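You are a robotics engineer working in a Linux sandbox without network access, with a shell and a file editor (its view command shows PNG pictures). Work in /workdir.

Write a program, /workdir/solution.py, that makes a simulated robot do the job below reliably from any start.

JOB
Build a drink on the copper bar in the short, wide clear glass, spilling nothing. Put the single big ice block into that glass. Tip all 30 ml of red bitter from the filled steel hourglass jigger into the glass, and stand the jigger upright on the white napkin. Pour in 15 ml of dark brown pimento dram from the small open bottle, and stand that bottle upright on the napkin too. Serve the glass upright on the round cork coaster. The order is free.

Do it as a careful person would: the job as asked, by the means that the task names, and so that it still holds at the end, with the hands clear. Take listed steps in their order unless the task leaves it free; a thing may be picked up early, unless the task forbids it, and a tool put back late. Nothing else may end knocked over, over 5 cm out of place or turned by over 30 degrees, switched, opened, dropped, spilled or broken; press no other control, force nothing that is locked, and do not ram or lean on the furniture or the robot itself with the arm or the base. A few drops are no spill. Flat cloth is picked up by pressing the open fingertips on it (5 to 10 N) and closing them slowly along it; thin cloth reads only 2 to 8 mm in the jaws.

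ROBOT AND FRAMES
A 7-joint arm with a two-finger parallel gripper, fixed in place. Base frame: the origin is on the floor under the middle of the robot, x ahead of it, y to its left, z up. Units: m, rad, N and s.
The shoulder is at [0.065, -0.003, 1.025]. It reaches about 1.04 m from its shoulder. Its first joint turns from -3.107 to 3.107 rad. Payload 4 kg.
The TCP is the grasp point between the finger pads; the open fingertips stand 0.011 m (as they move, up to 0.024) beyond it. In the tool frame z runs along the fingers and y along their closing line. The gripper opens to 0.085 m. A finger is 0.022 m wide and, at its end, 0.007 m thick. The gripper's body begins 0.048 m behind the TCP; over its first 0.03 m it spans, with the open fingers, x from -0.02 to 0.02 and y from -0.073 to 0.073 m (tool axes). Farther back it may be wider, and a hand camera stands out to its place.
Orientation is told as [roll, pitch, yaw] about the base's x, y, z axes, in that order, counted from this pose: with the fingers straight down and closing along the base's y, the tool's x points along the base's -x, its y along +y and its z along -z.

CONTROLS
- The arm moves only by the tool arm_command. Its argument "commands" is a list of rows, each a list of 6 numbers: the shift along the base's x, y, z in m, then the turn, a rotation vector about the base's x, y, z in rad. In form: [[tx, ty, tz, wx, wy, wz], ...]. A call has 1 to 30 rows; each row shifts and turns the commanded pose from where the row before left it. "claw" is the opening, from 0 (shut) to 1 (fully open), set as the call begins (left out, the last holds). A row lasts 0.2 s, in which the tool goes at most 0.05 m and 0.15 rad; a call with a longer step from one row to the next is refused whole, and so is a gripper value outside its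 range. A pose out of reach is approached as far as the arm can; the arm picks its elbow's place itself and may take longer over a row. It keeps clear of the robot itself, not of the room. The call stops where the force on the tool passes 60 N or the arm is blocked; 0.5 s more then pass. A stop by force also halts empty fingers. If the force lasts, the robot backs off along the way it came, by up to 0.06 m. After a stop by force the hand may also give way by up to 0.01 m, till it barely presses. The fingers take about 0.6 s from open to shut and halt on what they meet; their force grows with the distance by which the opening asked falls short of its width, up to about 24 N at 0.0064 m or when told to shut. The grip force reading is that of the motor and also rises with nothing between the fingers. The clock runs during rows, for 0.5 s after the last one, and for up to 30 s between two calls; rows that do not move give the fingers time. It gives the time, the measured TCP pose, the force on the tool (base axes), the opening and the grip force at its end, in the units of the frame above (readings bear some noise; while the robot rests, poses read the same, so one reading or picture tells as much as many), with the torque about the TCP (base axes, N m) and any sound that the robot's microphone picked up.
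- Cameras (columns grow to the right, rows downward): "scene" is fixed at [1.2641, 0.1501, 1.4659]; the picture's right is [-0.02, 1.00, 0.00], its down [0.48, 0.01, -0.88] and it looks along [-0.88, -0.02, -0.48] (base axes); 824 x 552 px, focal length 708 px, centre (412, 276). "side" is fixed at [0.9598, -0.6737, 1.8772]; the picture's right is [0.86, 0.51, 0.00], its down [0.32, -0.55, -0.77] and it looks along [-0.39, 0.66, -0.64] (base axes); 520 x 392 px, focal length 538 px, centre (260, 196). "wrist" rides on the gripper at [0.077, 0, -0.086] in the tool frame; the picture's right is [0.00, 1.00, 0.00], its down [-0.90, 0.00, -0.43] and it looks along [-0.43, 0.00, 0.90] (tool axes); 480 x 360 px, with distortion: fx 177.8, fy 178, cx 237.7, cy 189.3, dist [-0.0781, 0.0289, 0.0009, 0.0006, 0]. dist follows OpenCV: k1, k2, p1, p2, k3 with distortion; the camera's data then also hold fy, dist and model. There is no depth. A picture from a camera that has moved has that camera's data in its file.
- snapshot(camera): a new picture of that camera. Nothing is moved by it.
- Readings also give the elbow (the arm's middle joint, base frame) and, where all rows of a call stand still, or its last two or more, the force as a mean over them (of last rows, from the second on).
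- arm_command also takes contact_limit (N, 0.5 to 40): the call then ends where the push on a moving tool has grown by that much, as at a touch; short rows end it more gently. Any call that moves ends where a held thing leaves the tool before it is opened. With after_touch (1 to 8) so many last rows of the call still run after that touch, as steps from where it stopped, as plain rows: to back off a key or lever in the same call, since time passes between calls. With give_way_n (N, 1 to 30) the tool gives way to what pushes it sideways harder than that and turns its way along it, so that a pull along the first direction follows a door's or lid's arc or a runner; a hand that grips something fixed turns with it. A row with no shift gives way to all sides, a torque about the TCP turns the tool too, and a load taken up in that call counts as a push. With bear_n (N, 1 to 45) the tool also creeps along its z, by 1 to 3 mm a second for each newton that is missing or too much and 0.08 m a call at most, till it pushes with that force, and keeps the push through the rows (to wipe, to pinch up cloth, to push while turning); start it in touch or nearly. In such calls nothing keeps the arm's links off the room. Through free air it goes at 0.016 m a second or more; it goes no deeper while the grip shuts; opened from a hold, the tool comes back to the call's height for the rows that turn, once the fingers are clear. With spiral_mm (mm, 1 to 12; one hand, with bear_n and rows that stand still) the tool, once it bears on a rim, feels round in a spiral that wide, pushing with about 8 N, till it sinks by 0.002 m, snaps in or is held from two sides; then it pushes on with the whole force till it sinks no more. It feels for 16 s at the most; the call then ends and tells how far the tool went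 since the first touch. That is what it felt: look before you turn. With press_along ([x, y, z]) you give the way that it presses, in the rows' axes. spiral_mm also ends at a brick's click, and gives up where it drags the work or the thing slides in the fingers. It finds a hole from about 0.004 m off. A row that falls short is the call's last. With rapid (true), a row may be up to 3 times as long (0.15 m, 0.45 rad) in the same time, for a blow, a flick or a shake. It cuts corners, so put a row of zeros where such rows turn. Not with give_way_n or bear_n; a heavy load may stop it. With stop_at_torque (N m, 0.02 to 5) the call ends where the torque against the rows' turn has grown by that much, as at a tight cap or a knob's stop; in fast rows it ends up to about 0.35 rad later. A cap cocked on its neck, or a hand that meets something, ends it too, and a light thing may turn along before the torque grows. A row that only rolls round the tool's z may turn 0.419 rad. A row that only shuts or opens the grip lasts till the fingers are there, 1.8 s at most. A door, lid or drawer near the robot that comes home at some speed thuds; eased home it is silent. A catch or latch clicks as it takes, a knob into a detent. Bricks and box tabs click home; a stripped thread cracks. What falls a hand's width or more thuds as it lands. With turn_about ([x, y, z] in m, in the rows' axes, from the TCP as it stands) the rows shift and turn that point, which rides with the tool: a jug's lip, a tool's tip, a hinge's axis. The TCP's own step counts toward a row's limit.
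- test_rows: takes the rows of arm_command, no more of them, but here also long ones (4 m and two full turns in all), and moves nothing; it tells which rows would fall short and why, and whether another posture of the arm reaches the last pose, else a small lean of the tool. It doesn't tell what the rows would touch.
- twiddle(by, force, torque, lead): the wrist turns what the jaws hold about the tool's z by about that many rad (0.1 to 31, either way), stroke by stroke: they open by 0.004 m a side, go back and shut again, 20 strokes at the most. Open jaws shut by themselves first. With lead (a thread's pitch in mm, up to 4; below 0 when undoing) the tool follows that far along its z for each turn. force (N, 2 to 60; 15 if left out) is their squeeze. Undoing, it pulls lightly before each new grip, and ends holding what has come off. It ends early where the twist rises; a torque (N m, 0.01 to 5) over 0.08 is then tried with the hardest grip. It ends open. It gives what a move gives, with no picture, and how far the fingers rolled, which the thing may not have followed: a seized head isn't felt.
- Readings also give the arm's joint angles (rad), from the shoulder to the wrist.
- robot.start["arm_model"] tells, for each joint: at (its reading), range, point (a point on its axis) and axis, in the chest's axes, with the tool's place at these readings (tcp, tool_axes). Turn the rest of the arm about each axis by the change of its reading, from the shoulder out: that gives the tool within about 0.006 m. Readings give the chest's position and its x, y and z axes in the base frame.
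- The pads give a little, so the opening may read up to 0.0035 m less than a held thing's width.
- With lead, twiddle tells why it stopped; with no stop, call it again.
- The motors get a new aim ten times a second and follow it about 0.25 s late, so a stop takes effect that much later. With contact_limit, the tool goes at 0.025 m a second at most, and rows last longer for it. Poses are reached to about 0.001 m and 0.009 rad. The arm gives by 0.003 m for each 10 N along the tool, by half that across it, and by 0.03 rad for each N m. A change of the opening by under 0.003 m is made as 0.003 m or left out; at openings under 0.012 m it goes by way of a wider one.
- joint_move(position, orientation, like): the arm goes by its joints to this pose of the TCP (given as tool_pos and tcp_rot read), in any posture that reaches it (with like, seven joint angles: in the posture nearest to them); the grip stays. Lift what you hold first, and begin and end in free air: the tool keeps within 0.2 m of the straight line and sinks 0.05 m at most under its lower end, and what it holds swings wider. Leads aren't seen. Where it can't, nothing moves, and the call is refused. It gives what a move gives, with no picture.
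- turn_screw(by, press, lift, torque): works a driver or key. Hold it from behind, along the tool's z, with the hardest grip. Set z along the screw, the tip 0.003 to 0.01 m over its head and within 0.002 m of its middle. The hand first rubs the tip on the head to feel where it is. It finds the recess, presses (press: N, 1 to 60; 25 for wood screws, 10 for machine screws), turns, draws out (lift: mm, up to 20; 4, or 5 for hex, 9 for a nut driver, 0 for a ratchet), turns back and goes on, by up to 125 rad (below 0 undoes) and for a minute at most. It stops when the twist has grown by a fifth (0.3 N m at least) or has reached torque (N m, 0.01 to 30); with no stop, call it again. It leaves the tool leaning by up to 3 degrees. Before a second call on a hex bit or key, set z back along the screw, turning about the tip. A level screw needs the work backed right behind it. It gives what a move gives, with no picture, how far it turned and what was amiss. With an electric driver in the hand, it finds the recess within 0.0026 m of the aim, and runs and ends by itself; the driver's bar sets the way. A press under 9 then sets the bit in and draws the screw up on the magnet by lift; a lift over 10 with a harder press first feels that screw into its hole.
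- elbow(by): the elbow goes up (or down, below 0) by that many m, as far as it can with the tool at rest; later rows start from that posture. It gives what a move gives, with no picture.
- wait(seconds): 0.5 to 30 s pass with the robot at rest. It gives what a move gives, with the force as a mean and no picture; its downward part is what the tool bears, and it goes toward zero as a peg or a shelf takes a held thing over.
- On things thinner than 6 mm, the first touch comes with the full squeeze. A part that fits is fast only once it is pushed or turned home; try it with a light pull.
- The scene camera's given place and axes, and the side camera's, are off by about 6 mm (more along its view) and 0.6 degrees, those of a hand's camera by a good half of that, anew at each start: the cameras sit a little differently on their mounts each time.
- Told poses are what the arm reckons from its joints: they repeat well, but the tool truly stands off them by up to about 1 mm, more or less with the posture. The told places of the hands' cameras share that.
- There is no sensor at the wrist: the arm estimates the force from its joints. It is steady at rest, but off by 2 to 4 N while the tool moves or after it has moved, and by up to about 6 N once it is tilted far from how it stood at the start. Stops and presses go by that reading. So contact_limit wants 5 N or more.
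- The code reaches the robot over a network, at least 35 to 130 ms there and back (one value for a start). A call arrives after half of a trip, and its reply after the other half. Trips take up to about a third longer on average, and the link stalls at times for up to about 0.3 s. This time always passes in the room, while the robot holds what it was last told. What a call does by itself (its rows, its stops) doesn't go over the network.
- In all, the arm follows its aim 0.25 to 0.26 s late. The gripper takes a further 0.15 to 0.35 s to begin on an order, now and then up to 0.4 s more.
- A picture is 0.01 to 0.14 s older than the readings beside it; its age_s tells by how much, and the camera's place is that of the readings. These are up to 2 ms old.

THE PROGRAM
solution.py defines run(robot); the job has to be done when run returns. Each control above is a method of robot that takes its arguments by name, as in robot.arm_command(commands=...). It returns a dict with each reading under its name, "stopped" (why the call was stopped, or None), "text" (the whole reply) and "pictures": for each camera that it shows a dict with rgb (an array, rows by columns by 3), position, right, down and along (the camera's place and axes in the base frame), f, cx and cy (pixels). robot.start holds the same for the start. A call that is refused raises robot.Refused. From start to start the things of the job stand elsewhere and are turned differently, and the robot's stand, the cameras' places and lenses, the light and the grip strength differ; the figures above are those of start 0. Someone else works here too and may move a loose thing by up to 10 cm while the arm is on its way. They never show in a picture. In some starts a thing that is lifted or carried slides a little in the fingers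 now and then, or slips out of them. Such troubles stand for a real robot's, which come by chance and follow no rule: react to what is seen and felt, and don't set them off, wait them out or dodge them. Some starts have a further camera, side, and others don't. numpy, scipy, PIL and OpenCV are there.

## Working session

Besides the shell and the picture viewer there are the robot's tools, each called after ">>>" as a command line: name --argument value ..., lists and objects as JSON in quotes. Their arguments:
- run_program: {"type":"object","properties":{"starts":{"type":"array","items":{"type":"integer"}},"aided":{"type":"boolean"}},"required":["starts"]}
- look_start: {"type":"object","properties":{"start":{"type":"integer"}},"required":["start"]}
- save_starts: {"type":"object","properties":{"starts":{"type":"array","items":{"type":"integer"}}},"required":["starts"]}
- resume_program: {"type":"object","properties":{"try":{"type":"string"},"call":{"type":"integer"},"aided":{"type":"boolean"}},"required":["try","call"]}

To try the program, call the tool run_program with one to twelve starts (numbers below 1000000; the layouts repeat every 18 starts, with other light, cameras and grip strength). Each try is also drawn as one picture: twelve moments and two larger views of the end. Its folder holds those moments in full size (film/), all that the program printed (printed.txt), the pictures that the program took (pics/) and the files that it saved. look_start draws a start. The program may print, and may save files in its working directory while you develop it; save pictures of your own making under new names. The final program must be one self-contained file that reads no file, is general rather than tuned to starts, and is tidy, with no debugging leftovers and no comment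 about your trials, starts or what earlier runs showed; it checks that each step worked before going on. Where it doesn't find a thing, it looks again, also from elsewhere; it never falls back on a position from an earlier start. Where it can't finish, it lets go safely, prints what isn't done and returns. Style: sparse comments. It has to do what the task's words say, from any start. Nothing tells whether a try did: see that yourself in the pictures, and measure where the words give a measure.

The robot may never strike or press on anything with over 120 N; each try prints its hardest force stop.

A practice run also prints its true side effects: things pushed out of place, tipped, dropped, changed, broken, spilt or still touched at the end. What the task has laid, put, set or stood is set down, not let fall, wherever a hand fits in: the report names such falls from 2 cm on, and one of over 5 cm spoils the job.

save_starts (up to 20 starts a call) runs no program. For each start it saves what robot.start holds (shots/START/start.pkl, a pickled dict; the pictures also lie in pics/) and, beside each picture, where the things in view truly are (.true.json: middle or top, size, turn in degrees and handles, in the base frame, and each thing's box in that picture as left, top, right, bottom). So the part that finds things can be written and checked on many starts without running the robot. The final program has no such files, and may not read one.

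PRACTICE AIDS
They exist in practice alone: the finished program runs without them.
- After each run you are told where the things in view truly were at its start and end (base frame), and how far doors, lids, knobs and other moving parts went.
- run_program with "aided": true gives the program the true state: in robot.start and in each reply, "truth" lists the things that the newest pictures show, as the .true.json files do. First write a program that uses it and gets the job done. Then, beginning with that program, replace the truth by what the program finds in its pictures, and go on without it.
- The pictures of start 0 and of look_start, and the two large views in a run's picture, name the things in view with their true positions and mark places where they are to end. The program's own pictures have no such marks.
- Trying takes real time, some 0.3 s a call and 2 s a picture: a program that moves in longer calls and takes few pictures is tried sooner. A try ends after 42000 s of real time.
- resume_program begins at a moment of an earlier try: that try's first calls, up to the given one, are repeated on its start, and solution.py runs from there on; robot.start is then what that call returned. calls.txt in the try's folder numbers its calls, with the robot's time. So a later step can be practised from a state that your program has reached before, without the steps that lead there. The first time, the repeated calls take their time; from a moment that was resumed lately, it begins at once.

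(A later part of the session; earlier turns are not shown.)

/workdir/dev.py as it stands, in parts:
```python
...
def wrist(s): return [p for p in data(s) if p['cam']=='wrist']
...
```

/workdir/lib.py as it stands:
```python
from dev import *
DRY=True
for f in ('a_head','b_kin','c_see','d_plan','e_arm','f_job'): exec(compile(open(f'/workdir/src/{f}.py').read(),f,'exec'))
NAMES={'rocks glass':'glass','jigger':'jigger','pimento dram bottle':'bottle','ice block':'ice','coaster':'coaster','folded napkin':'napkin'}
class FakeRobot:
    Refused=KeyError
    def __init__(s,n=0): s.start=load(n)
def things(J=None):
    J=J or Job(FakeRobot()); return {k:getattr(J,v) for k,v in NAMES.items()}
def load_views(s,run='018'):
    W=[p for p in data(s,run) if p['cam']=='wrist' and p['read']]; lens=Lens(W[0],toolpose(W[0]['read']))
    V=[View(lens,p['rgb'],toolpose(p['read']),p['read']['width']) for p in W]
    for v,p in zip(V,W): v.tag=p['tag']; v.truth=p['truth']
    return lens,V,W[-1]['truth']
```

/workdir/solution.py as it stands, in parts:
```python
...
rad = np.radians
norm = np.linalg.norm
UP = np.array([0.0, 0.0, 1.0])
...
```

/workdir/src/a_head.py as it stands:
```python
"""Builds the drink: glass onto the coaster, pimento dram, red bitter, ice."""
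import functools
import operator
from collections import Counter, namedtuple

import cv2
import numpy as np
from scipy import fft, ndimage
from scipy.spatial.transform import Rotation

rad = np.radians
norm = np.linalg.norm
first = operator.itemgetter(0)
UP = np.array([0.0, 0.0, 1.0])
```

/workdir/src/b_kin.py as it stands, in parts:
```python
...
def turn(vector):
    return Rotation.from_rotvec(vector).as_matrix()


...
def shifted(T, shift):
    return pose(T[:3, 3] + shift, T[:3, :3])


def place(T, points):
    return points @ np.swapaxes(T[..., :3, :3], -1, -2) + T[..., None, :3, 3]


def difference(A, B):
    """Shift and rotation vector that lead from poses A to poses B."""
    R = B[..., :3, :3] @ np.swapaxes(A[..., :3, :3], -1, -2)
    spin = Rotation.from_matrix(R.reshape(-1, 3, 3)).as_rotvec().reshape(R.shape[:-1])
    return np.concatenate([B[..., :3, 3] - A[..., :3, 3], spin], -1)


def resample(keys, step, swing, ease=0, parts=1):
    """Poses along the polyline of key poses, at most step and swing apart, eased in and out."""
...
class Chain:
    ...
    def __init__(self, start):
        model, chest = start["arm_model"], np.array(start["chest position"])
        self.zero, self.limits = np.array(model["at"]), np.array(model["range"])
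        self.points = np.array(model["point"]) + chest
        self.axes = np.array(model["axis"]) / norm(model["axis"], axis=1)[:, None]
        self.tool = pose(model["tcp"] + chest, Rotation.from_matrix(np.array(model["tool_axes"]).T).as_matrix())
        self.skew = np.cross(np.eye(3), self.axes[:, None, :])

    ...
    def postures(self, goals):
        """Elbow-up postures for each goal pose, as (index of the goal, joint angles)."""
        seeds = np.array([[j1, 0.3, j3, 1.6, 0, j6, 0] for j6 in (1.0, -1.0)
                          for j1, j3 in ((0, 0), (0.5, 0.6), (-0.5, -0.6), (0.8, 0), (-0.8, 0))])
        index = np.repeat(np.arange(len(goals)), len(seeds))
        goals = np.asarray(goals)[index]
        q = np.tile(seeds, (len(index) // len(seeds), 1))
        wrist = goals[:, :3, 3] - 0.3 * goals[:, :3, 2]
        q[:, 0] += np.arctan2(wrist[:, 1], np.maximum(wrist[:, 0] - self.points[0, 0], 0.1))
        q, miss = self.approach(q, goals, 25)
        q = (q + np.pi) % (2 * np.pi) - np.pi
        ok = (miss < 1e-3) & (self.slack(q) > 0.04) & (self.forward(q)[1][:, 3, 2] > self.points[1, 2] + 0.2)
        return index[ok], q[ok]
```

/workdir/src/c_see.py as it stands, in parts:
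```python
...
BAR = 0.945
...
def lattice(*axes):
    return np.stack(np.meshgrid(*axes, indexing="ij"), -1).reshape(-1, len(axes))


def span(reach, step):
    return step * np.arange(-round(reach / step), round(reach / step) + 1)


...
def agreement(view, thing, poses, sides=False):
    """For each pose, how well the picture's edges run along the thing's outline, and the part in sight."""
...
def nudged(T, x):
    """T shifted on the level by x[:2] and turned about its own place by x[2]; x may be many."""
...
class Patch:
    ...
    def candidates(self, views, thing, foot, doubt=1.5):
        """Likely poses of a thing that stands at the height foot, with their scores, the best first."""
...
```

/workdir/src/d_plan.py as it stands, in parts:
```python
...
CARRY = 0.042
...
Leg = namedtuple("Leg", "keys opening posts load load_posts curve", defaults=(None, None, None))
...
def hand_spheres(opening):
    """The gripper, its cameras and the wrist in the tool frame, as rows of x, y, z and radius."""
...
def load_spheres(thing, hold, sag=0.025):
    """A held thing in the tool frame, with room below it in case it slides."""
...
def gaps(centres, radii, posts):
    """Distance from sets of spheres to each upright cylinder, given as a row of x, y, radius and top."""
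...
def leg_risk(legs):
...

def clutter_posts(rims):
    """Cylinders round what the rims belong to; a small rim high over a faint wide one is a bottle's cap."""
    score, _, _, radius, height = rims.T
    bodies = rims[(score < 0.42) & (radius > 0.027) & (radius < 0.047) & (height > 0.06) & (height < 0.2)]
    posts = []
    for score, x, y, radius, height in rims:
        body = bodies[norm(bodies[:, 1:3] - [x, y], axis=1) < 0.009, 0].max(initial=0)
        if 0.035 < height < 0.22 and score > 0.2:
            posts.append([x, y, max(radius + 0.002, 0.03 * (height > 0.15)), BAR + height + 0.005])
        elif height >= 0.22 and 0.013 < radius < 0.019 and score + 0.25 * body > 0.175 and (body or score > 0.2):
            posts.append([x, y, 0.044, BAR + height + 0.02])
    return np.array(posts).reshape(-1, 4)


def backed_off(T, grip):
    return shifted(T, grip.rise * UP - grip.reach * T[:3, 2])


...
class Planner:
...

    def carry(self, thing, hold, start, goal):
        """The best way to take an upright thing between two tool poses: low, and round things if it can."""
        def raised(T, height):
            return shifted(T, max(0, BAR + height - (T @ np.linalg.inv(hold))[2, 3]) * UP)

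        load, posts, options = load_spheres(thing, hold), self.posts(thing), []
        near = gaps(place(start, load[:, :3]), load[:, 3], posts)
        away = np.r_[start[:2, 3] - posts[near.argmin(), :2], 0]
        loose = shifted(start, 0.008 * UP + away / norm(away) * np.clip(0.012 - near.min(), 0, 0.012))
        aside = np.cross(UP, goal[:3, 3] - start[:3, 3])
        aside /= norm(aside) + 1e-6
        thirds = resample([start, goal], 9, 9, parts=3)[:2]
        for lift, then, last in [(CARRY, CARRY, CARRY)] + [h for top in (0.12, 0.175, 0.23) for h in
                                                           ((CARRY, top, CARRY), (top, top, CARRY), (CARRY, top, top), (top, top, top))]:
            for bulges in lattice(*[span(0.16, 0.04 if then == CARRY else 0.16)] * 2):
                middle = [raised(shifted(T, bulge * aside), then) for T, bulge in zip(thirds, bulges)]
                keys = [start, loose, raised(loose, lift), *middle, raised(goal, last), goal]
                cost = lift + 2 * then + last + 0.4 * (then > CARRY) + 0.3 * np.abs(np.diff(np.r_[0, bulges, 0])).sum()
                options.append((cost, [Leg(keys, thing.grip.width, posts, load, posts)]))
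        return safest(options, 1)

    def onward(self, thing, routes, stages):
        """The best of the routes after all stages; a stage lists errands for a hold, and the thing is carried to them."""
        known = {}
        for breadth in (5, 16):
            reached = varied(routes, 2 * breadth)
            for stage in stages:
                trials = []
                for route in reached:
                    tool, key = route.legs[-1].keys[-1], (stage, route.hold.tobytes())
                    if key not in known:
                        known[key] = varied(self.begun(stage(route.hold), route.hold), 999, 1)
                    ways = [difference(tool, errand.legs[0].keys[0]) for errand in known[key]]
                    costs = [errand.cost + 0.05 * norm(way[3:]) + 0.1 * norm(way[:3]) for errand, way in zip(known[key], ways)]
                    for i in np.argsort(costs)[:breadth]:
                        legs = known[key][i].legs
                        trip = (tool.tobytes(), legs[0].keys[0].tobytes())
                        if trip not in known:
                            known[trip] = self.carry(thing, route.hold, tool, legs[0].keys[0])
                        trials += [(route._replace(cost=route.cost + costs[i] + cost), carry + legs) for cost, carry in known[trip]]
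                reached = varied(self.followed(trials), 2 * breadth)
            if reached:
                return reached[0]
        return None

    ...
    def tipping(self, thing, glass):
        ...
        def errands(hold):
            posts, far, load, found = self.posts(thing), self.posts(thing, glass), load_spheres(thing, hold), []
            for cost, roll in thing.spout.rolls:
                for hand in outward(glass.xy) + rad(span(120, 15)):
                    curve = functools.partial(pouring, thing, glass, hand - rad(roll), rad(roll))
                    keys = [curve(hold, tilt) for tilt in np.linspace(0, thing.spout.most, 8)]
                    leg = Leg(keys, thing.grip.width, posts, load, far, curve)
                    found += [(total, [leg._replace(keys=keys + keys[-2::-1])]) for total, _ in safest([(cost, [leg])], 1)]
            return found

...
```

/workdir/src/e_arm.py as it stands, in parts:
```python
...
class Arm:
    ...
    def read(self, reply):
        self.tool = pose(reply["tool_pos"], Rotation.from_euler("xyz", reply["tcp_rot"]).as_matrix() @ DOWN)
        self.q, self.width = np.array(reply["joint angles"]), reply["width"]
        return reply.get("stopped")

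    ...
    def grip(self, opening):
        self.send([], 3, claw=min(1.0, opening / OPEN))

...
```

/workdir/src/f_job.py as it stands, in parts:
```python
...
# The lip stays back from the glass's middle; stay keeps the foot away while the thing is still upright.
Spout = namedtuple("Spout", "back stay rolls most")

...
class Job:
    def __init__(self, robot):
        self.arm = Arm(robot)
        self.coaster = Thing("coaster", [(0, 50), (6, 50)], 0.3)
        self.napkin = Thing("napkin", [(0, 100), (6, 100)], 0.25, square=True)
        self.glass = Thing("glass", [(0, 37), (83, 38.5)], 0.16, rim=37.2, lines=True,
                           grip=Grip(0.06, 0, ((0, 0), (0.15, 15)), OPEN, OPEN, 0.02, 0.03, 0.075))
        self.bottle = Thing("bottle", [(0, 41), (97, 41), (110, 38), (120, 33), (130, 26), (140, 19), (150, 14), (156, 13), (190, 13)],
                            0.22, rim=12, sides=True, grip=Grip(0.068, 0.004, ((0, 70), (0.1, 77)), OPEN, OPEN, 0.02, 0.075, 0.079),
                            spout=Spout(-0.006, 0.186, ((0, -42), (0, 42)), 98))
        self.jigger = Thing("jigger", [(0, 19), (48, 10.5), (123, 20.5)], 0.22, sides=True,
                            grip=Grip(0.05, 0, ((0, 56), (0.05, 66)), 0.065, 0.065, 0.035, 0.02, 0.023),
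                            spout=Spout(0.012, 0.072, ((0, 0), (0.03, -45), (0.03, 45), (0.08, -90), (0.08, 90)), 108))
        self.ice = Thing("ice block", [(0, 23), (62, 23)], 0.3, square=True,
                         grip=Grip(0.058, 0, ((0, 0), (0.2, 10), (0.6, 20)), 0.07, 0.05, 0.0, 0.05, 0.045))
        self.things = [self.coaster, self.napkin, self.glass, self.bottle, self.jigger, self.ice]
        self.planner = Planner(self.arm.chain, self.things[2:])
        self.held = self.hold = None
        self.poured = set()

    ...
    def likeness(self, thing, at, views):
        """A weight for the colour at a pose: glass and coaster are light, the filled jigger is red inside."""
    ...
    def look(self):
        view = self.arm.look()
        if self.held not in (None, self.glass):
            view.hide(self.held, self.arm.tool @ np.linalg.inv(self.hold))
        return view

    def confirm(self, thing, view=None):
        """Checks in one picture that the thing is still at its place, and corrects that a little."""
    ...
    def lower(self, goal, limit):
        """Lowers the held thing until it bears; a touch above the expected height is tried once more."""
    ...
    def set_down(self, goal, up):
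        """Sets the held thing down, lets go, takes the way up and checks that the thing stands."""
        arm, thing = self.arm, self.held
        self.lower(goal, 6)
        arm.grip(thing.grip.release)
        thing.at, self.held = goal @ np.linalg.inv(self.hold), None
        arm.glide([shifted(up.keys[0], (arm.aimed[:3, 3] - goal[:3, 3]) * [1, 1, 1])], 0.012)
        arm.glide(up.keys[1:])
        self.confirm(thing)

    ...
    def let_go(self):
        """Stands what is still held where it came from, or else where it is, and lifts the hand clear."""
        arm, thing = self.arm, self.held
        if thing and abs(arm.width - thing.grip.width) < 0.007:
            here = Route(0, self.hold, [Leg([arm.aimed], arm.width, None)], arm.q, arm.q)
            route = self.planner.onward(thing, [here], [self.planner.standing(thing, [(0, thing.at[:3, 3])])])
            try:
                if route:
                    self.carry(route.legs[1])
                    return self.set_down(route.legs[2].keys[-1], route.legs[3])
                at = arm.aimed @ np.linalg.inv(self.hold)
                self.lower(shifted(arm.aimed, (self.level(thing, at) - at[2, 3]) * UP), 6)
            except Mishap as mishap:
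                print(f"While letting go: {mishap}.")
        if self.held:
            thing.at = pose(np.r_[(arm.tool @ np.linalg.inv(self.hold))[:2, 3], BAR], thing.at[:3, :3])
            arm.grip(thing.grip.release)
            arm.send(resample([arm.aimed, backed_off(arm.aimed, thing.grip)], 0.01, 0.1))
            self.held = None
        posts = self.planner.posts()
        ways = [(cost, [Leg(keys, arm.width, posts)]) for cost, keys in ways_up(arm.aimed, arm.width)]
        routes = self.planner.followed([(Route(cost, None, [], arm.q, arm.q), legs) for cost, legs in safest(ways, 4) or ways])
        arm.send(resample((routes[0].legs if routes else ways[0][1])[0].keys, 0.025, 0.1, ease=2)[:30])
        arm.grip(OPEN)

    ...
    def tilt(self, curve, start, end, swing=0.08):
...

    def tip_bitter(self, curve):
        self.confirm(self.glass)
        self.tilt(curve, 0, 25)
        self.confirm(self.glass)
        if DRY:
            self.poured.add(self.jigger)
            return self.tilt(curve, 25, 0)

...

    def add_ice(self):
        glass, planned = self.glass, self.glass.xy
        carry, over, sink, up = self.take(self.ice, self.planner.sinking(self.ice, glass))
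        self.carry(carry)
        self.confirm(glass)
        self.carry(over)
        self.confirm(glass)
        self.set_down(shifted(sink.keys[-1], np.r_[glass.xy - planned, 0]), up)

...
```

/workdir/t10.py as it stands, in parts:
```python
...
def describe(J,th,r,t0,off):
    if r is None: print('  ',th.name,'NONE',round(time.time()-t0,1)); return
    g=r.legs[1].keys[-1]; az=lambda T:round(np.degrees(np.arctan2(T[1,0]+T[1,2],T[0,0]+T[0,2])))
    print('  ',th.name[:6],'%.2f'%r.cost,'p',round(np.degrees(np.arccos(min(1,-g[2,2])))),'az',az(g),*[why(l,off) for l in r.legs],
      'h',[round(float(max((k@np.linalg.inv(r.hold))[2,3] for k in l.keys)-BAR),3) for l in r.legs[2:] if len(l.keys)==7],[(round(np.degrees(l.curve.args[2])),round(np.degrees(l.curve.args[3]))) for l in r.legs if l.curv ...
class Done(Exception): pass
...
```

```bash
cd /workdir && python - <<'E'
p='/workdir/src/d_plan.py'; s=open(p).read()
a=s.index("    def carry("); b=s.index("    def onward(")
s=s[:a]+'''    def carry(self, thing, hold, start, goal):
        """A leg and its cost that take a held thing between two tool poses: low, and round things if it can."""
        def raised(T):
            return shifted(T, max(0, BAR + CARRY - (T @ np.linalg.inv(hold))[2, 3]) * UP)

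        load, posts = load_spheres(thing, hold), self.posts(thing)
        near = gaps(place(start, load[:, :3]), load[:, 3], posts)
        away = np.r_[start[:2, 3] - posts[near.argmin(), :2], 0]
        loose = shifted(start, 0.008 * UP + away / norm(away) * np.clip(0.012 - near.min(), 0, 0.012))
        line = np.concatenate([[raised(loose)], resample([raised(loose), raised(goal)], 0.02, 0.1, parts=3)])
        aside = np.cross(UP, goal[:3, 3] - start[:3, 3] + 1e-6)
        bulge, rise = np.meshgrid(span(0.175, 0.025), np.arange(0, 0.19, 0.025), indexing="ij")
        shifts = bulge[..., None] * aside / norm(aside) + rise[..., None] * UP
        spheres = np.concatenate([hand_spheres(thing.grip.width), load])
        close = posts[norm(posts[:, None, :2] - line[:, :2, 3], axis=-1).min(1) < 0.45]
        clearance = gaps(place(line, spheres[:, :3])[:, None, None] + shifts[:, :, None], spheres[:, 3], close).min(-1)
        stretch = norm(place(line, self.chain.wrist[None])[:, None] + shifts - self.chain.points[1], axis=-1)
        toll = (0.02 + 0.5 * np.exp(-np.maximum(clearance, -0.03) / 0.012) + 0.5 * rise + 0.02 * (rise > 0) + 0.05 * np.abs(bulge)
                + 30 * np.maximum(0, np.maximum(0.265 - stretch, stretch - 0.715)))
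        middle = len(bulge) // 2
        cells = cheapest_way(toll, (0, middle, 0), (len(line) - 1, middle, 0))
        along = ndimage.gaussian_filter1d(cells[:, 0] * 1.0, 0.8, mode="nearest")
        smooth = ndimage.gaussian_filter1d(shifts[cells[:, 1], cells[:, 2]], 0.8, axis=0, mode="nearest")
        keys = [shifted(line[int(i)], shift + (i % 1) * (line[1, :3, 3] - line[0, :3, 3])) for i, shift in zip(along, smooth)]
        for key, i in zip(keys, along):
            key[:3, :3] = turn((i % 1) * difference(line[0], line[1])[3:]) @ key[:3, :3]
        leg = Leg([start, loose, line[0], *keys[1:-1], line[-1], goal], thing.grip.width, posts, load, posts)
        top = smooth[:, 2].max()
        return leg_risk([leg]) + 3 * top + 0.2 * (top > 0.005) + 0.01 * len(cells), leg

'''+s[b:]
s=s.replace('''                        trials += [(route._replace(cost=route.cost + costs[i] + cost), carry + legs) for cost, carry in known[trip]]
''','''                        cost, carry = known[trip]
                        trials += [(route._replace(cost=route.cost + costs[i] + cost), [carry] + legs)] * int(np.isfinite(cost))
''')
s=s.replace('''def clutter_posts(''','''def cheapest_way(toll, start, end):
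    """The cells of the cheapest way through a grid of tolls."""
    total = np.full(toll.shape, 1e9)
    for _ in range(sum(toll.shape) + 10):
        total[end] = 0
        total = np.minimum(total, ndimage.minimum_filter(total, 3, mode="nearest") + toll)
    cells, moves = [np.array(start)], lattice(*[(0, 1, -1)] * toll.ndim)
    while total[tuple(cells[-1])] > 0:
        around = np.clip(cells[-1] + moves, 0, np.array(toll.shape) - 1)
        cells.append(around[total[tuple(around.T)].argmin()])
    return np.array(cells)


def clutter_posts(''')
s=s.replace("rad(span(120, 15))","rad(span(120, 7.5))").replace("np.linspace(0, thing.spout.most, 8)","np.linspace(thing.spout.least, thing.spout.most, 8)").replace("for breadth in (5, 16):","for breadth in (8, 24):")
open(p,'w').write(s)
p='/workdir/src/b_kin.py'; s=open(p).read()
s=s.replace('''        self.skew =''','''        self.wrist = place(np.linalg.inv(self.tool), self.points[5:6])[0]
        self.skew =''').replace("wrist = goals[:, :3, 3] - 0.3 * goals[:, :3, 2]","wrist = place(goals, self.wrist[None])[:, 0]")
open(p,'w').write(s)
p='/workdir/src/f_job.py'; s=open(p).read()
s=s.replace('"back stay rolls most"','"back stay rolls least most"').replace("((0, -42), (0, 42)), 98)","((0, -42), (0, 42)), 28, 98)").replace("(0.08, 90)), 108)","(0.08, 90)), 0, 108)")
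open(p,'w').write(s)
E
sed -i 's/if len(l.keys)==7/if l.load is not None and len(l.keys)>5 and not l.curve/' t10.py; python t10.py
```

```text
18 coa 520,20 nap 627,427 gla 421,162 bot 489,-184 jig 375,298 ice 704,167
   glass 0.66 p 0 az 112 - - - - - h [0.042] [] end 120 2.0
   bottle 1.85 p 70 az 7 H15@87%(489,-184) - - - - - H15@0%(667,431) h [0.061, 0.132] [(74, -42)] end 60 3.3
   jigger 1.68 p 56 az 0 H13@75%(375,298) - - H11@12%(520,20) - - H13@0%(572,356) h [0.042, 0.05] [(-65, 0)] end 30 6.2
   ice bl 1.29 p 10 az -3 - - - L6@61%(520,20) - H15@0%(520,20) h [0.042] [] end 2 1.8
20 coa 530,28 nap 659,347 gla 396,121 bot 498,-235 jig 370,336 ice 550,129
   glass 1.95 p 15 az -90 H15@90%(396,121) - L-2@0%(377,46) - H15@0%(530,28) h [0.135] [] end -90 2.1
   bottle 1.69 p 70 az -22 H15@87%(498,-235) - - - - - H15@0%(698,389) h [0.061, 0.125] [(80, -42)] end 60 3.6
   jigger 2.14 p 56 az 68 H13@75%(370,336) - - H11@12%(530,28) - - H13@0%(596,344) h [0.042, 0.074] [(68, 0)] end 60 4.7
   ice bl 1.13 p 0 az -90 - - - L6@61%(530,28) - - h [0.042] [] end -97 2.8
22 coa 520,121 nap 639,380 gla 412,253 bot 490,-214 jig 469,330 ice 647,176
   glass 0.64 p 0 az -90 - - - - - h [0.042] [] end -90 2.2
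   bottle 1.34 p 70 az -8 H15@87%(490,-214) - - - - - H15@0%(665,431) h [0.061, 0.069] [(125, -42)] end 60 4.5
   jigger 1.56 p 56 az 0 H13@75%(469,330) - - H11@12%(520,121) - - H13@0%(598,300) h [0.042, 0.05] [(-59, 0)] end 0 4.2
   ice bl 1.28 p 10 az 3 - - - L6@61%(520,121) - H15@0%(520,121) h [0.042] [] end 8 1.5
23 coa 530,28 nap 647,340 gla 421,161 bot 500,-101 jig 355,326 ice 524,133
   glass 1.08 p 0 az 38 - - L15@86%(524,133) - - h [0.042] [] end 120 2.3
   bottle 1.60 p 70 az 22 H15@87%(500,-101) - - - - - H15@0%(705,333) h [0.061, 0.131] [(79, -42)] end 60 3.6
   jigger 2.07 p 56 az 75 H13@75%(355,326) - - H11@12%(530,28) - - H13@0%(559,351) h [0.042, 0.074] [(67, 0)] end 60 5.8
   ice bl 1.05 p 0 az -60 - - - L6@61%(530,28) - - h [0.042] [] end -38 2.3
25 coa 499,13 nap 624,390 gla 416,221 bot 498,-126 jig 412,391 ice 687,193
   glass 0.65 p 0 az 30 - - - - - h [0.042] [] end 30 2.6
   bottle 1.61 p 70 az 22 H15@87%(498,-126) - - - - - H15@0%(664,398) h [0.061, 0.125] [(75, -42)] end 60 5.0
   jigger 2.29 p 56 az 90 H13@75%(412,391) - - H11@12%(499,13) - - H13@0%(575,315) h [0.042, 0.069] [(63, 0)] end 60 7.3
   ice bl 1.33 p 10 az 59 - - - L6@61%(499,13) - H15@0%(499,13) h [0.042] [] end 25 1.9
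27 coa 528,-31 nap 632,439 gla 475,231 bot 505,-238 jig 391,286 ice 512,136
   glass 0.74 p 0 az -68 - - - - - h [0.042] [] end -60 3.6
   bottle 1.93 p 70 az -15 H15@87%(505,-238) - - - - - H15@0%(689,437) h [0.061, 0.162] [(65, -42)] end 60 5.1
   jigger 2.35 p 56 az -15 H13@75%(391,286) - H15@96%(528,-31) H4@10%(528,-31) H15@0%(528,-31) - H13@0%(630,349) h [0.042, 0.05] [(-104, 45)] end 30 5.8
   ice bl 1.05 p 0 az -29 - - - L6@61%(528,-31) - - h [0.042] [] end -44 2.6
29 coa 530,30 nap 641,352 gla 421,162 bot 500,-99 jig 354,166 ice 550,130
   glass 1.68 p 0 az -158 - - L8@0%(354,166) - - h [0.128] [] end -150 1.6
   bottle 1.70 p 70 az 22 H15@87%(500,-99) - - H11@46%(377,47) - - H15@0%(662,405) h [0.061, 0.112] [(70, -42)] end 30 3.6
   jigger 1.66 p 56 az -38 H13@75%(354,166) - - H11@12%(530,30) - - H13@0%(607,269) h [0.042, 0.05] [(-55, 0)] end 0 5.0
   ice bl 1.04 p 0 az -90 - - - L6@61%(530,30) - - h [0.042] [] end -92 2.6
30 coa 530,30 nap 637,381 gla 421,162 bot 500,-100 jig 352,279 ice 554,159
   glass 0.68 p 0 az 30 - - - - - h [0.042] [] end 30 2.6
   bottle 1.63 p 70 az 22 H15@87%(500,-100) - - - - - H15@0%(670,406) h [0.061, 0.113] [(79, -42)] end 90 3.7
   jigger 1.86 p 56 az -22 H13@75%(352,279) - - H11@12%(530,30) - - H13@0%(627,292) h [0.042, 0.05] [(-68, 0)] end 0 5.1
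   ice bl 1.08 p 0 az -21 - - - L6@61%(530,30) - - h [0.042] [] end -38 2.6
31 coa 530,30 nap 650,462 gla 412,268 bot 474,-333 jig 308,326 ice 528,126
   glass 0.91 p 0 az -75 - - - - - h [0.042] [] end -90 2.2
   bottle 2.49 p 70 az -98 H15@87%(474,-333) - - H3@34%(528,126) - - H15@0%(703,484) h [0.073, 0.069] [(-113, 42)] end 30 4.6
   jigger 2.12 p 56 az 120 H13@75%(308,326) - - H11@12%(530,30) - - H13@0%(626,403) h [0.042, 0.062] [(71, 0)] end 60 7.3
   ice bl 1.03 p 0 az -73 - - - L6@61%(530,30) - - h [0.042] [] end -86 2.5
32 coa 530,30 nap 633,381 gla 421,162 bot 499,-134 jig 357,314 ice 550,130
   glass 1.24 p 0 az 112 - - - - - h [0.141] [] end 120 3.1
   bottle 1.53 p 70 az 15 H15@87%(499,-134) - - - - - H15@0%(690,372) h [0.061, 0.106] [(75, -42)] end 60 3.2
   jigger 2.16 p 56 az 68 H13@75%(357,314) - - H11@12%(530,30) - - H13@0%(544,393) h [0.042, 0.074] [(78, 0)] end 60 5.5
   ice bl 1.33 p 10 az 90 - - - L6@61%(530,30) - H15@0%(530,30) h [0.042] [] end 63 3.0
34 coa 520,5 nap 643,321 gla 421,161 bot 492,-171 jig 349,218 ice 512,114
   glass 1.42 p 0 az 105 - - - - - h [0.142] [] end 120 3.0
   bottle 1.60 p 70 az 7 H15@87%(492,-171) - - - - - H15@0%(700,315) h [0.061, 0.136] [(80, -42)] end 60 3.8
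   jigger 2.59 p 56 az -22 H13@75%(349,218) - L9@96%(512,114) H4@10%(520,5) L9@0%(512,114) - H13@0%(594,280) h [0.042, 0.05] [(-119, 45)] end 0 5.3
   ice bl 1.25 p 0 az 96 - - - L6@61%(520,5) - - h [0.042] [] end 31 2.7
35 coa 505,-30 nap 619,371 gla 421,162 bot 485,-259 jig 350,355 ice 582,186
   glass 0.70 p 0 az 22 - - - - - h [0.042] [] end 0 3.1
   bottle 2.26 p 77 az -38 H13@88%(485,-259) - - - - - H13@0%(676,373) h [0.061, 0.156] [(59, -42)] end 30 4.5
   jigger 2.12 p 56 az 82 H13@75%(350,355) - - H11@12%(505,-30) - - H13@0%(529,367) h [0.042, 0.074] [(62, 0)] end 60 5.1
   ice bl 1.38 p 10 az -46 - - - L6@61%(505,-30) - H15@0%(505,-30) h [0.042] [] end -13 3.2
```

```bash
cd /workdir && cat > exp/wrap.py <<'E'


# ================================================================ development wrapper
import builtins, pickle, time, traceback, os
np.set_printoptions(precision=3, suppress=True, linewidth=200)
_log = open('log.txt', 'w'); T0 = time.time(); TR = {}; CUR = {'t': 0, 'n': 0}; KEEP = []
NAMES = {'glass': 'rocks glass', 'jigger': 'jigger', 'bottle': 'pimento dram bottle', 'ice block': 'ice block', 'coaster': 'coaster', 'napkin': 'folded napkin'}
def log(*a): builtins.print('[%d %.1f %d]' % (CUR['n'], CUR['t'], time.time() - T0), *a, file=_log, flush=True)
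def print(*a): log('PRINT', *a); builtins.print(*a)
class Spy:
    def __init__(s, robot): s.robot = robot; s.start = robot.start; s.Refused = robot.Refused; s.note(s.start)
    def note(s, r):
        CUR['t'] = r.get('t', CUR['t']); job = CUR.get('job')
        for t in r.get('truth') or []:
            if 'centre' in t:
                old = TR.get(t['name'])
                if old and norm(np.array(old['centre']) - t['centre']) > 0.004 and not (job and job.held and NAMES[job.held.name] == t['name']):
                    log('TRUTH moved', t['name'], old['centre'], '->', t['centre'], 'tilt', t.get('tilt'), 'last seen', old['when'], 'tcp', job.arm.tool[:3, 3] if job else None)
                TR[t['name']] = dict(t, when=CUR['t'], n=CUR['n'])
        extra = [l for l in r.get('text', '').split('\n') if 'sound' in l.lower() or 'heard' in l.lower()]
        if r.get('stopped') or extra: log('STOP', r.get('stopped'), extra, r.get('tool_pos'), r.get('force'), r.get('width'))
    def __getattr__(s, name):
        def call(**k):
            CUR['n'] += 1
            try: r = getattr(s.robot, name)(**k)
            except s.Refused as e: log('REFUSED', name, e); raise
            s.note(r); return r
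        return call
def err(th):
    t = TR.get(NAMES[th.name])
    if th.at is None: return th.name[:3] + ' None'
    return th.name[:3] + ' %s' % (np.round((th.xy - t['centre'][:2]) * 1e3, 1) if t else th.xy)
def patch(cls, name):
    def deco(f):
        old = getattr(cls, name); setattr(cls, name, lambda self, *a, **k: f(old, self, *a, **k))
    return deco
def keep(job, view, tag):
    KEEP.append(dict(rgb=cv2.imencode('.png', view.rgb)[1], tool=view.tool, width=job.arm.width, tag=tag, n=CUR['n'], t=CUR['t'], mount=job.arm.lens.mount, held=job.held and job.held.name, hold=job.hold,
                     at={t.name: t.at for t in job.things}, truth={k: TR[k] for k in NAMES.values() if k in TR}))
@patch(Job, 'look')
def _(old, job):
    v = old(job); keep(job, v, 'look'); th = job.held; t = th and TR.get(NAMES[th.name])
    if t and t['n'] == CUR['n']:
        at = job.arm.tool @ np.linalg.inv(job.hold); d = place(np.linalg.inv(at), np.array([t['centre']]))[0] - [0, 0, th.height / 2]
        dt = t['tilt'] - np.degrees(np.arccos(min(1, at[2, 2])))
        if norm(d) > 0.003 or abs(dt) > 2: log('INHAND', th.name, np.round(d * 1e3, 1), 'dtilt %.0f' % dt, 'w', job.arm.width)
    return v
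@patch(Job, 'confirm')
def _(old, job, th, view=None):
    view = view or job.look(); KEEP[-1]['tag'] = 'confirm ' + th.name
    sc, seen = agreement(view, th, nudged(th.at, lattice(span(.006, .001), span(.006, .001), rad(span(4 * th.square, 1)))), True); e0 = err(th)
    try: return old(job, th, view)
    finally: log('confirm %s %.2f seen %.2f' % (th.name, sc.max(), seen[sc.argmax()]), e0[4:], '->', err(th)[4:], 'held' if job.held else '', 'z %.3f' % (job.arm.tool[2, 3] - BAR))
@patch(Job, 'survey')
def _(old, job): old(job); log('survey', *[err(t) for t in job.things], len(job.planner.clutter)); pickle.dump((job.planner.clutter, {t.name: t.at for t in job.things}), open('survey.pkl', 'wb'))
@patch(Job, 'seek')
def _(old, job, th, views, patch_):
    old(job, th, views, patch_)
    if len(views) < 22 or th.grip:
        C = patch_.candidates(views, th, th.at[2, 3] if th.at is not None else BAR)
        log('seek', err(th), len(views), ['%.2f*%.2f' % (s, job.likeness(th, a, views)) for s, a in C[:3]])
@patch(Planner, 'pick_up')
def _(old, pl, th, stages):
    t0 = time.time(); r = old(pl, th, stages); log('PLAN', th.name, r and '%.2f' % r.cost, r and [round(leg_risk([l]), 2) for l in r.legs], r and r.first, '%.1fs' % (time.time() - t0)); CUR['route'] = r; return r
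@patch(Job, 'take')
def _(old, job, th, *st):
    r = old(job, th, *st); log('took', th.name, job.arm.width); return r
@patch(Job, 'lower')
def _(old, job, goal, limit):
    try: old(job, goal, limit)
    finally: log('lowered to %.1f' % ((job.arm.tool[2, 3] - goal[2, 3]) * 1e3), 'w', job.arm.width)
@patch(Job, 'set_down')
def _(old, job, goal, up):
    old(job, goal, up); log('set down; q off plan by %.2f' % np.abs(job.arm.q - CUR['route'].last).max())
def run(robot):
    try:
        job = CUR['job'] = Job(Spy(robot)); job.run()
    except Exception: log(traceback.format_exc()); raise
    finally: pickle.dump(KEEP, open('keep.pkl', 'wb')); log('END')
E
cat > mk.sh <<'E'
#!/bin/bash
# mk.sh final | dry | wet
cat src/a_head.py src/b_kin.py src/c_see.py src/d_plan.py src/e_arm.py src/f_job.py > solution.py
[ $1 = final ] && exit
cat exp/wrap.py >> solution.py
[ $1 = dry ] && cat exp/dry.py >> solution.py
[ -n "$2" ] && cat exp/$2.py >> solution.py
python -m py_compile solution.py
E
cat > exp/dry.py <<'E'
def _dry_bitter(self, curve):
    self.confirm(self.glass); self.tilt(curve, 0, 22); self.confirm(self.glass); self.poured.add(self.jigger); self.tilt(curve, 22, 0)
def _dry_dram(self, curve):
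    self.confirm(self.glass); self.tilt(curve, 28, 64); self.confirm(self.glass); self.poured.add(self.bottle); self.tilt(curve, 64, 28)
Job.tip_bitter = _dry_bitter; Job.measure_dram = _dry_dram
E
python - <<'E'
p='/workdir/src/f_job.py'; s=open(p).read()
a=s.index("    def tip_bitter"); b=s.index("    def add_ice")
s=s[:a]+'''    def tip_bitter(self, curve):
        pass

    def measure_dram(self, curve):
        pass

'''+s[b:]
s=s.replace("[shifted(up.keys[0], (arm.aimed[:3, 3] - goal[:3, 3]) * [1, 1, 1])]","[backed_off(arm.aimed, thing.grip)]")
s=s.replace("self.carry(route.legs[1])","self.carry(route.legs[1])")
open(p,'w').write(s)
E
./mk.sh dry
```

```text
(no output)
```

>>> run_program --starts '[0,2]' --aided true

```text
start 0: the program ran to its end; ended at 366 s after 252 calls; force stops 0; side effects: none; picture: runs/019_start0/film.png
truly, at the start (base frame, m): ice block middle [0.704, 0.167, 0.976], turned -93.0 degrees; rocks glass top [0.421, 0.162, 0.957], turned 90.0 degrees; jigger middle [0.375, 0.298, 1.006], turned 153.0 degrees; rocks glass middle [0.421, 0.162, 0.986], turned 90.0 degrees; folded napkin middle [0.627, 0.427, 0.948], turned -83.0 degrees; pimento dram bottle middle [0.489, -0.184, 1.04], turned 33.0 degrees; coaster middle [0.52, 0.02, 0.948], turned 166.0 degrees; medium shaker tin middle [0.325, 0.457, 1.03], turned 90.0 degrees; shaker lid middle [0.434, 0.478, 1.082], turned 90.0 degrees; cobbler shaker middle [0.435, 0.478, 0.998], turned 90.0 degrees; cut mixing glass middle [0.325, 0.554, 1.013], turned 90.0 degrees; large shaker tin middle [0.404, 0.58, 1.034], turned 90.0 degrees; salt tube cap middle [0.365, 0.646, 1.026], turned 90.0 degrees; dropper cap middle [0.415, 0.641, 1.005], turned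 90.0 degrees; salt tube middle [0.365, 0.646, 0.989], turned 90.0 degrees; dropper cap middle [0.455, 0.644, 1.005], turned 110.0 degrees
truly, at the end (base frame, m): ice block middle [0.523, 0.019, 0.994], turned -88.0 degrees; rocks glass top [0.522, 0.02, 0.963], turned 96.0 degrees; jigger middle [0.572, 0.357, 1.013], turned -177.0 degrees; rocks glass middle [0.522, 0.02, 0.992], turned 96.0 degrees; folded napkin middle [0.627, 0.427, 0.948], turned -83.0 degrees; pimento dram bottle middle [0.668, 0.434, 1.047], turned 81.0 degrees; coaster middle [0.52, 0.019, 0.948], turned 166.0 degrees; shaker lid middle [0.434, 0.478, 1.082], turned 90.0 degrees; vermouth bottle stopper middle [0.85, 0.45, 1.266], turned 90.0 degrees; cobbler shaker middle [0.435, 0.478, 0.998], turned 90.0 degrees; mixing tin middle [0.378, 0.046, 1.009], turned 90.0 degrees; ice tongs middle [0.84, 0.246, 0.957], turned 90.0 degrees; vermouth bottle middle [0.85, 0.45, 1.106], turned 90.0 degrees; cocktail strainer middle [0.68, 0.029, 0.952], turned 102.0 degrees; medium shaker tin middle [0.325, 0.457, 1.03], turned 90.0 degrees; large shaker tin middle [0.404, 0.58, 1.034], turned 90.0 degrees
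truly, parts that move: torch igniter slides from 0 (shut) to 4 (open) mm: -0 at the start, -0 to -0 on the way, -0 at the end; torch gas knob turns from 0 (shut) to 90 (open) degrees: 0 at the start, 0 to 0 on the way, 0 at the end
The drink is built and served.

start 2: the program ran to its end; ended at 373 s after 251 calls; force stops 0; side effects: none; picture: runs/019_start2/film.png
truly, at the start (base frame, m): ice block middle [0.65, 0.03, 0.976], turned 90.0 degrees; rocks glass top [0.496, 0.022, 0.957], turned 104.0 degrees; jigger middle [0.47, 0.238, 1.006], turned 80.0 degrees; rocks glass middle [0.496, 0.022, 0.986], turned 104.0 degrees; folded napkin middle [0.759, 0.248, 0.948], turned -88.0 degrees; pimento dram bottle middle [0.598, -0.334, 1.04], turned 20.0 degrees; coaster middle [0.63, -0.07, 0.948], turned 90.0 degrees; medium shaker tin middle [0.425, 0.357, 1.03], turned 90.0 degrees; shaker lid middle [0.534, 0.378, 1.082], turned 90.0 degrees; cut mixing glass middle [0.425, 0.454, 1.013], turned 90.0 degrees; cobbler shaker middle [0.535, 0.378, 0.998], turned 90.0 degrees; large shaker tin middle [0.503, 0.48, 1.034], turned 90.0 degrees; salt tube cap middle [0.465, 0.547, 1.026], turned 90.0 degrees; mixing tin middle [0.478, -0.053, 1.009], turned 90.0 degrees; dropper cap middle [0.515, 0.541, 1.005], turned 90.0 degrees; salt tube middle [0.465, 0.547, 0.989], turned 90.0 degrees
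truly, at the end (base frame, m): ice block middle [0.629, -0.071, 0.994], turned 84.0 degrees; rocks glass top [0.629, -0.07, 0.963], turned 108.0 degrees; jigger middle [0.694, 0.178, 1.013], turned 5.0 degrees; rocks glass middle [0.629, -0.07, 0.992], turned 108.0 degrees; folded napkin middle [0.759, 0.248, 0.948], turned -88.0 degrees; pimento dram bottle middle [0.799, 0.248, 1.047], turned 73.0 degrees; coaster middle [0.63, -0.069, 0.948], turned 90.0 degrees; mixing tin middle [0.478, -0.053, 1.009], turned 90.0 degrees; cocktail strainer middle [0.78, -0.071, 0.952], turned 102.0 degrees; shaker lid middle [0.534, 0.378, 1.082], turned 90.0 degrees; ice tongs middle [0.94, 0.146, 0.957], turned 90.0 degrees; vermouth bottle stopper middle [0.95, 0.35, 1.266], turned 90.0 degrees; cobbler shaker middle [0.535, 0.378, 0.998], turned 90.0 degrees; ice cube middle [0.75, -0.263, 0.962], turned 87.0 degrees; medium shaker tin middle [0.425, 0.357, 1.03], turned 90.0 degrees; vermouth bottle middle [0.95, 0.35, 1.106], turned 90.0 degrees
truly, parts that move: torch igniter slides from 0 (shut) to 4 (open) mm: -0 at the start, -0 to -0 on the way, -0 at the end; torch gas knob turns from 0 (shut) to 90 (open) degrees: 0 at the start, 0 to 0 on the way, 0 at the end
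The drink is built and served.
```

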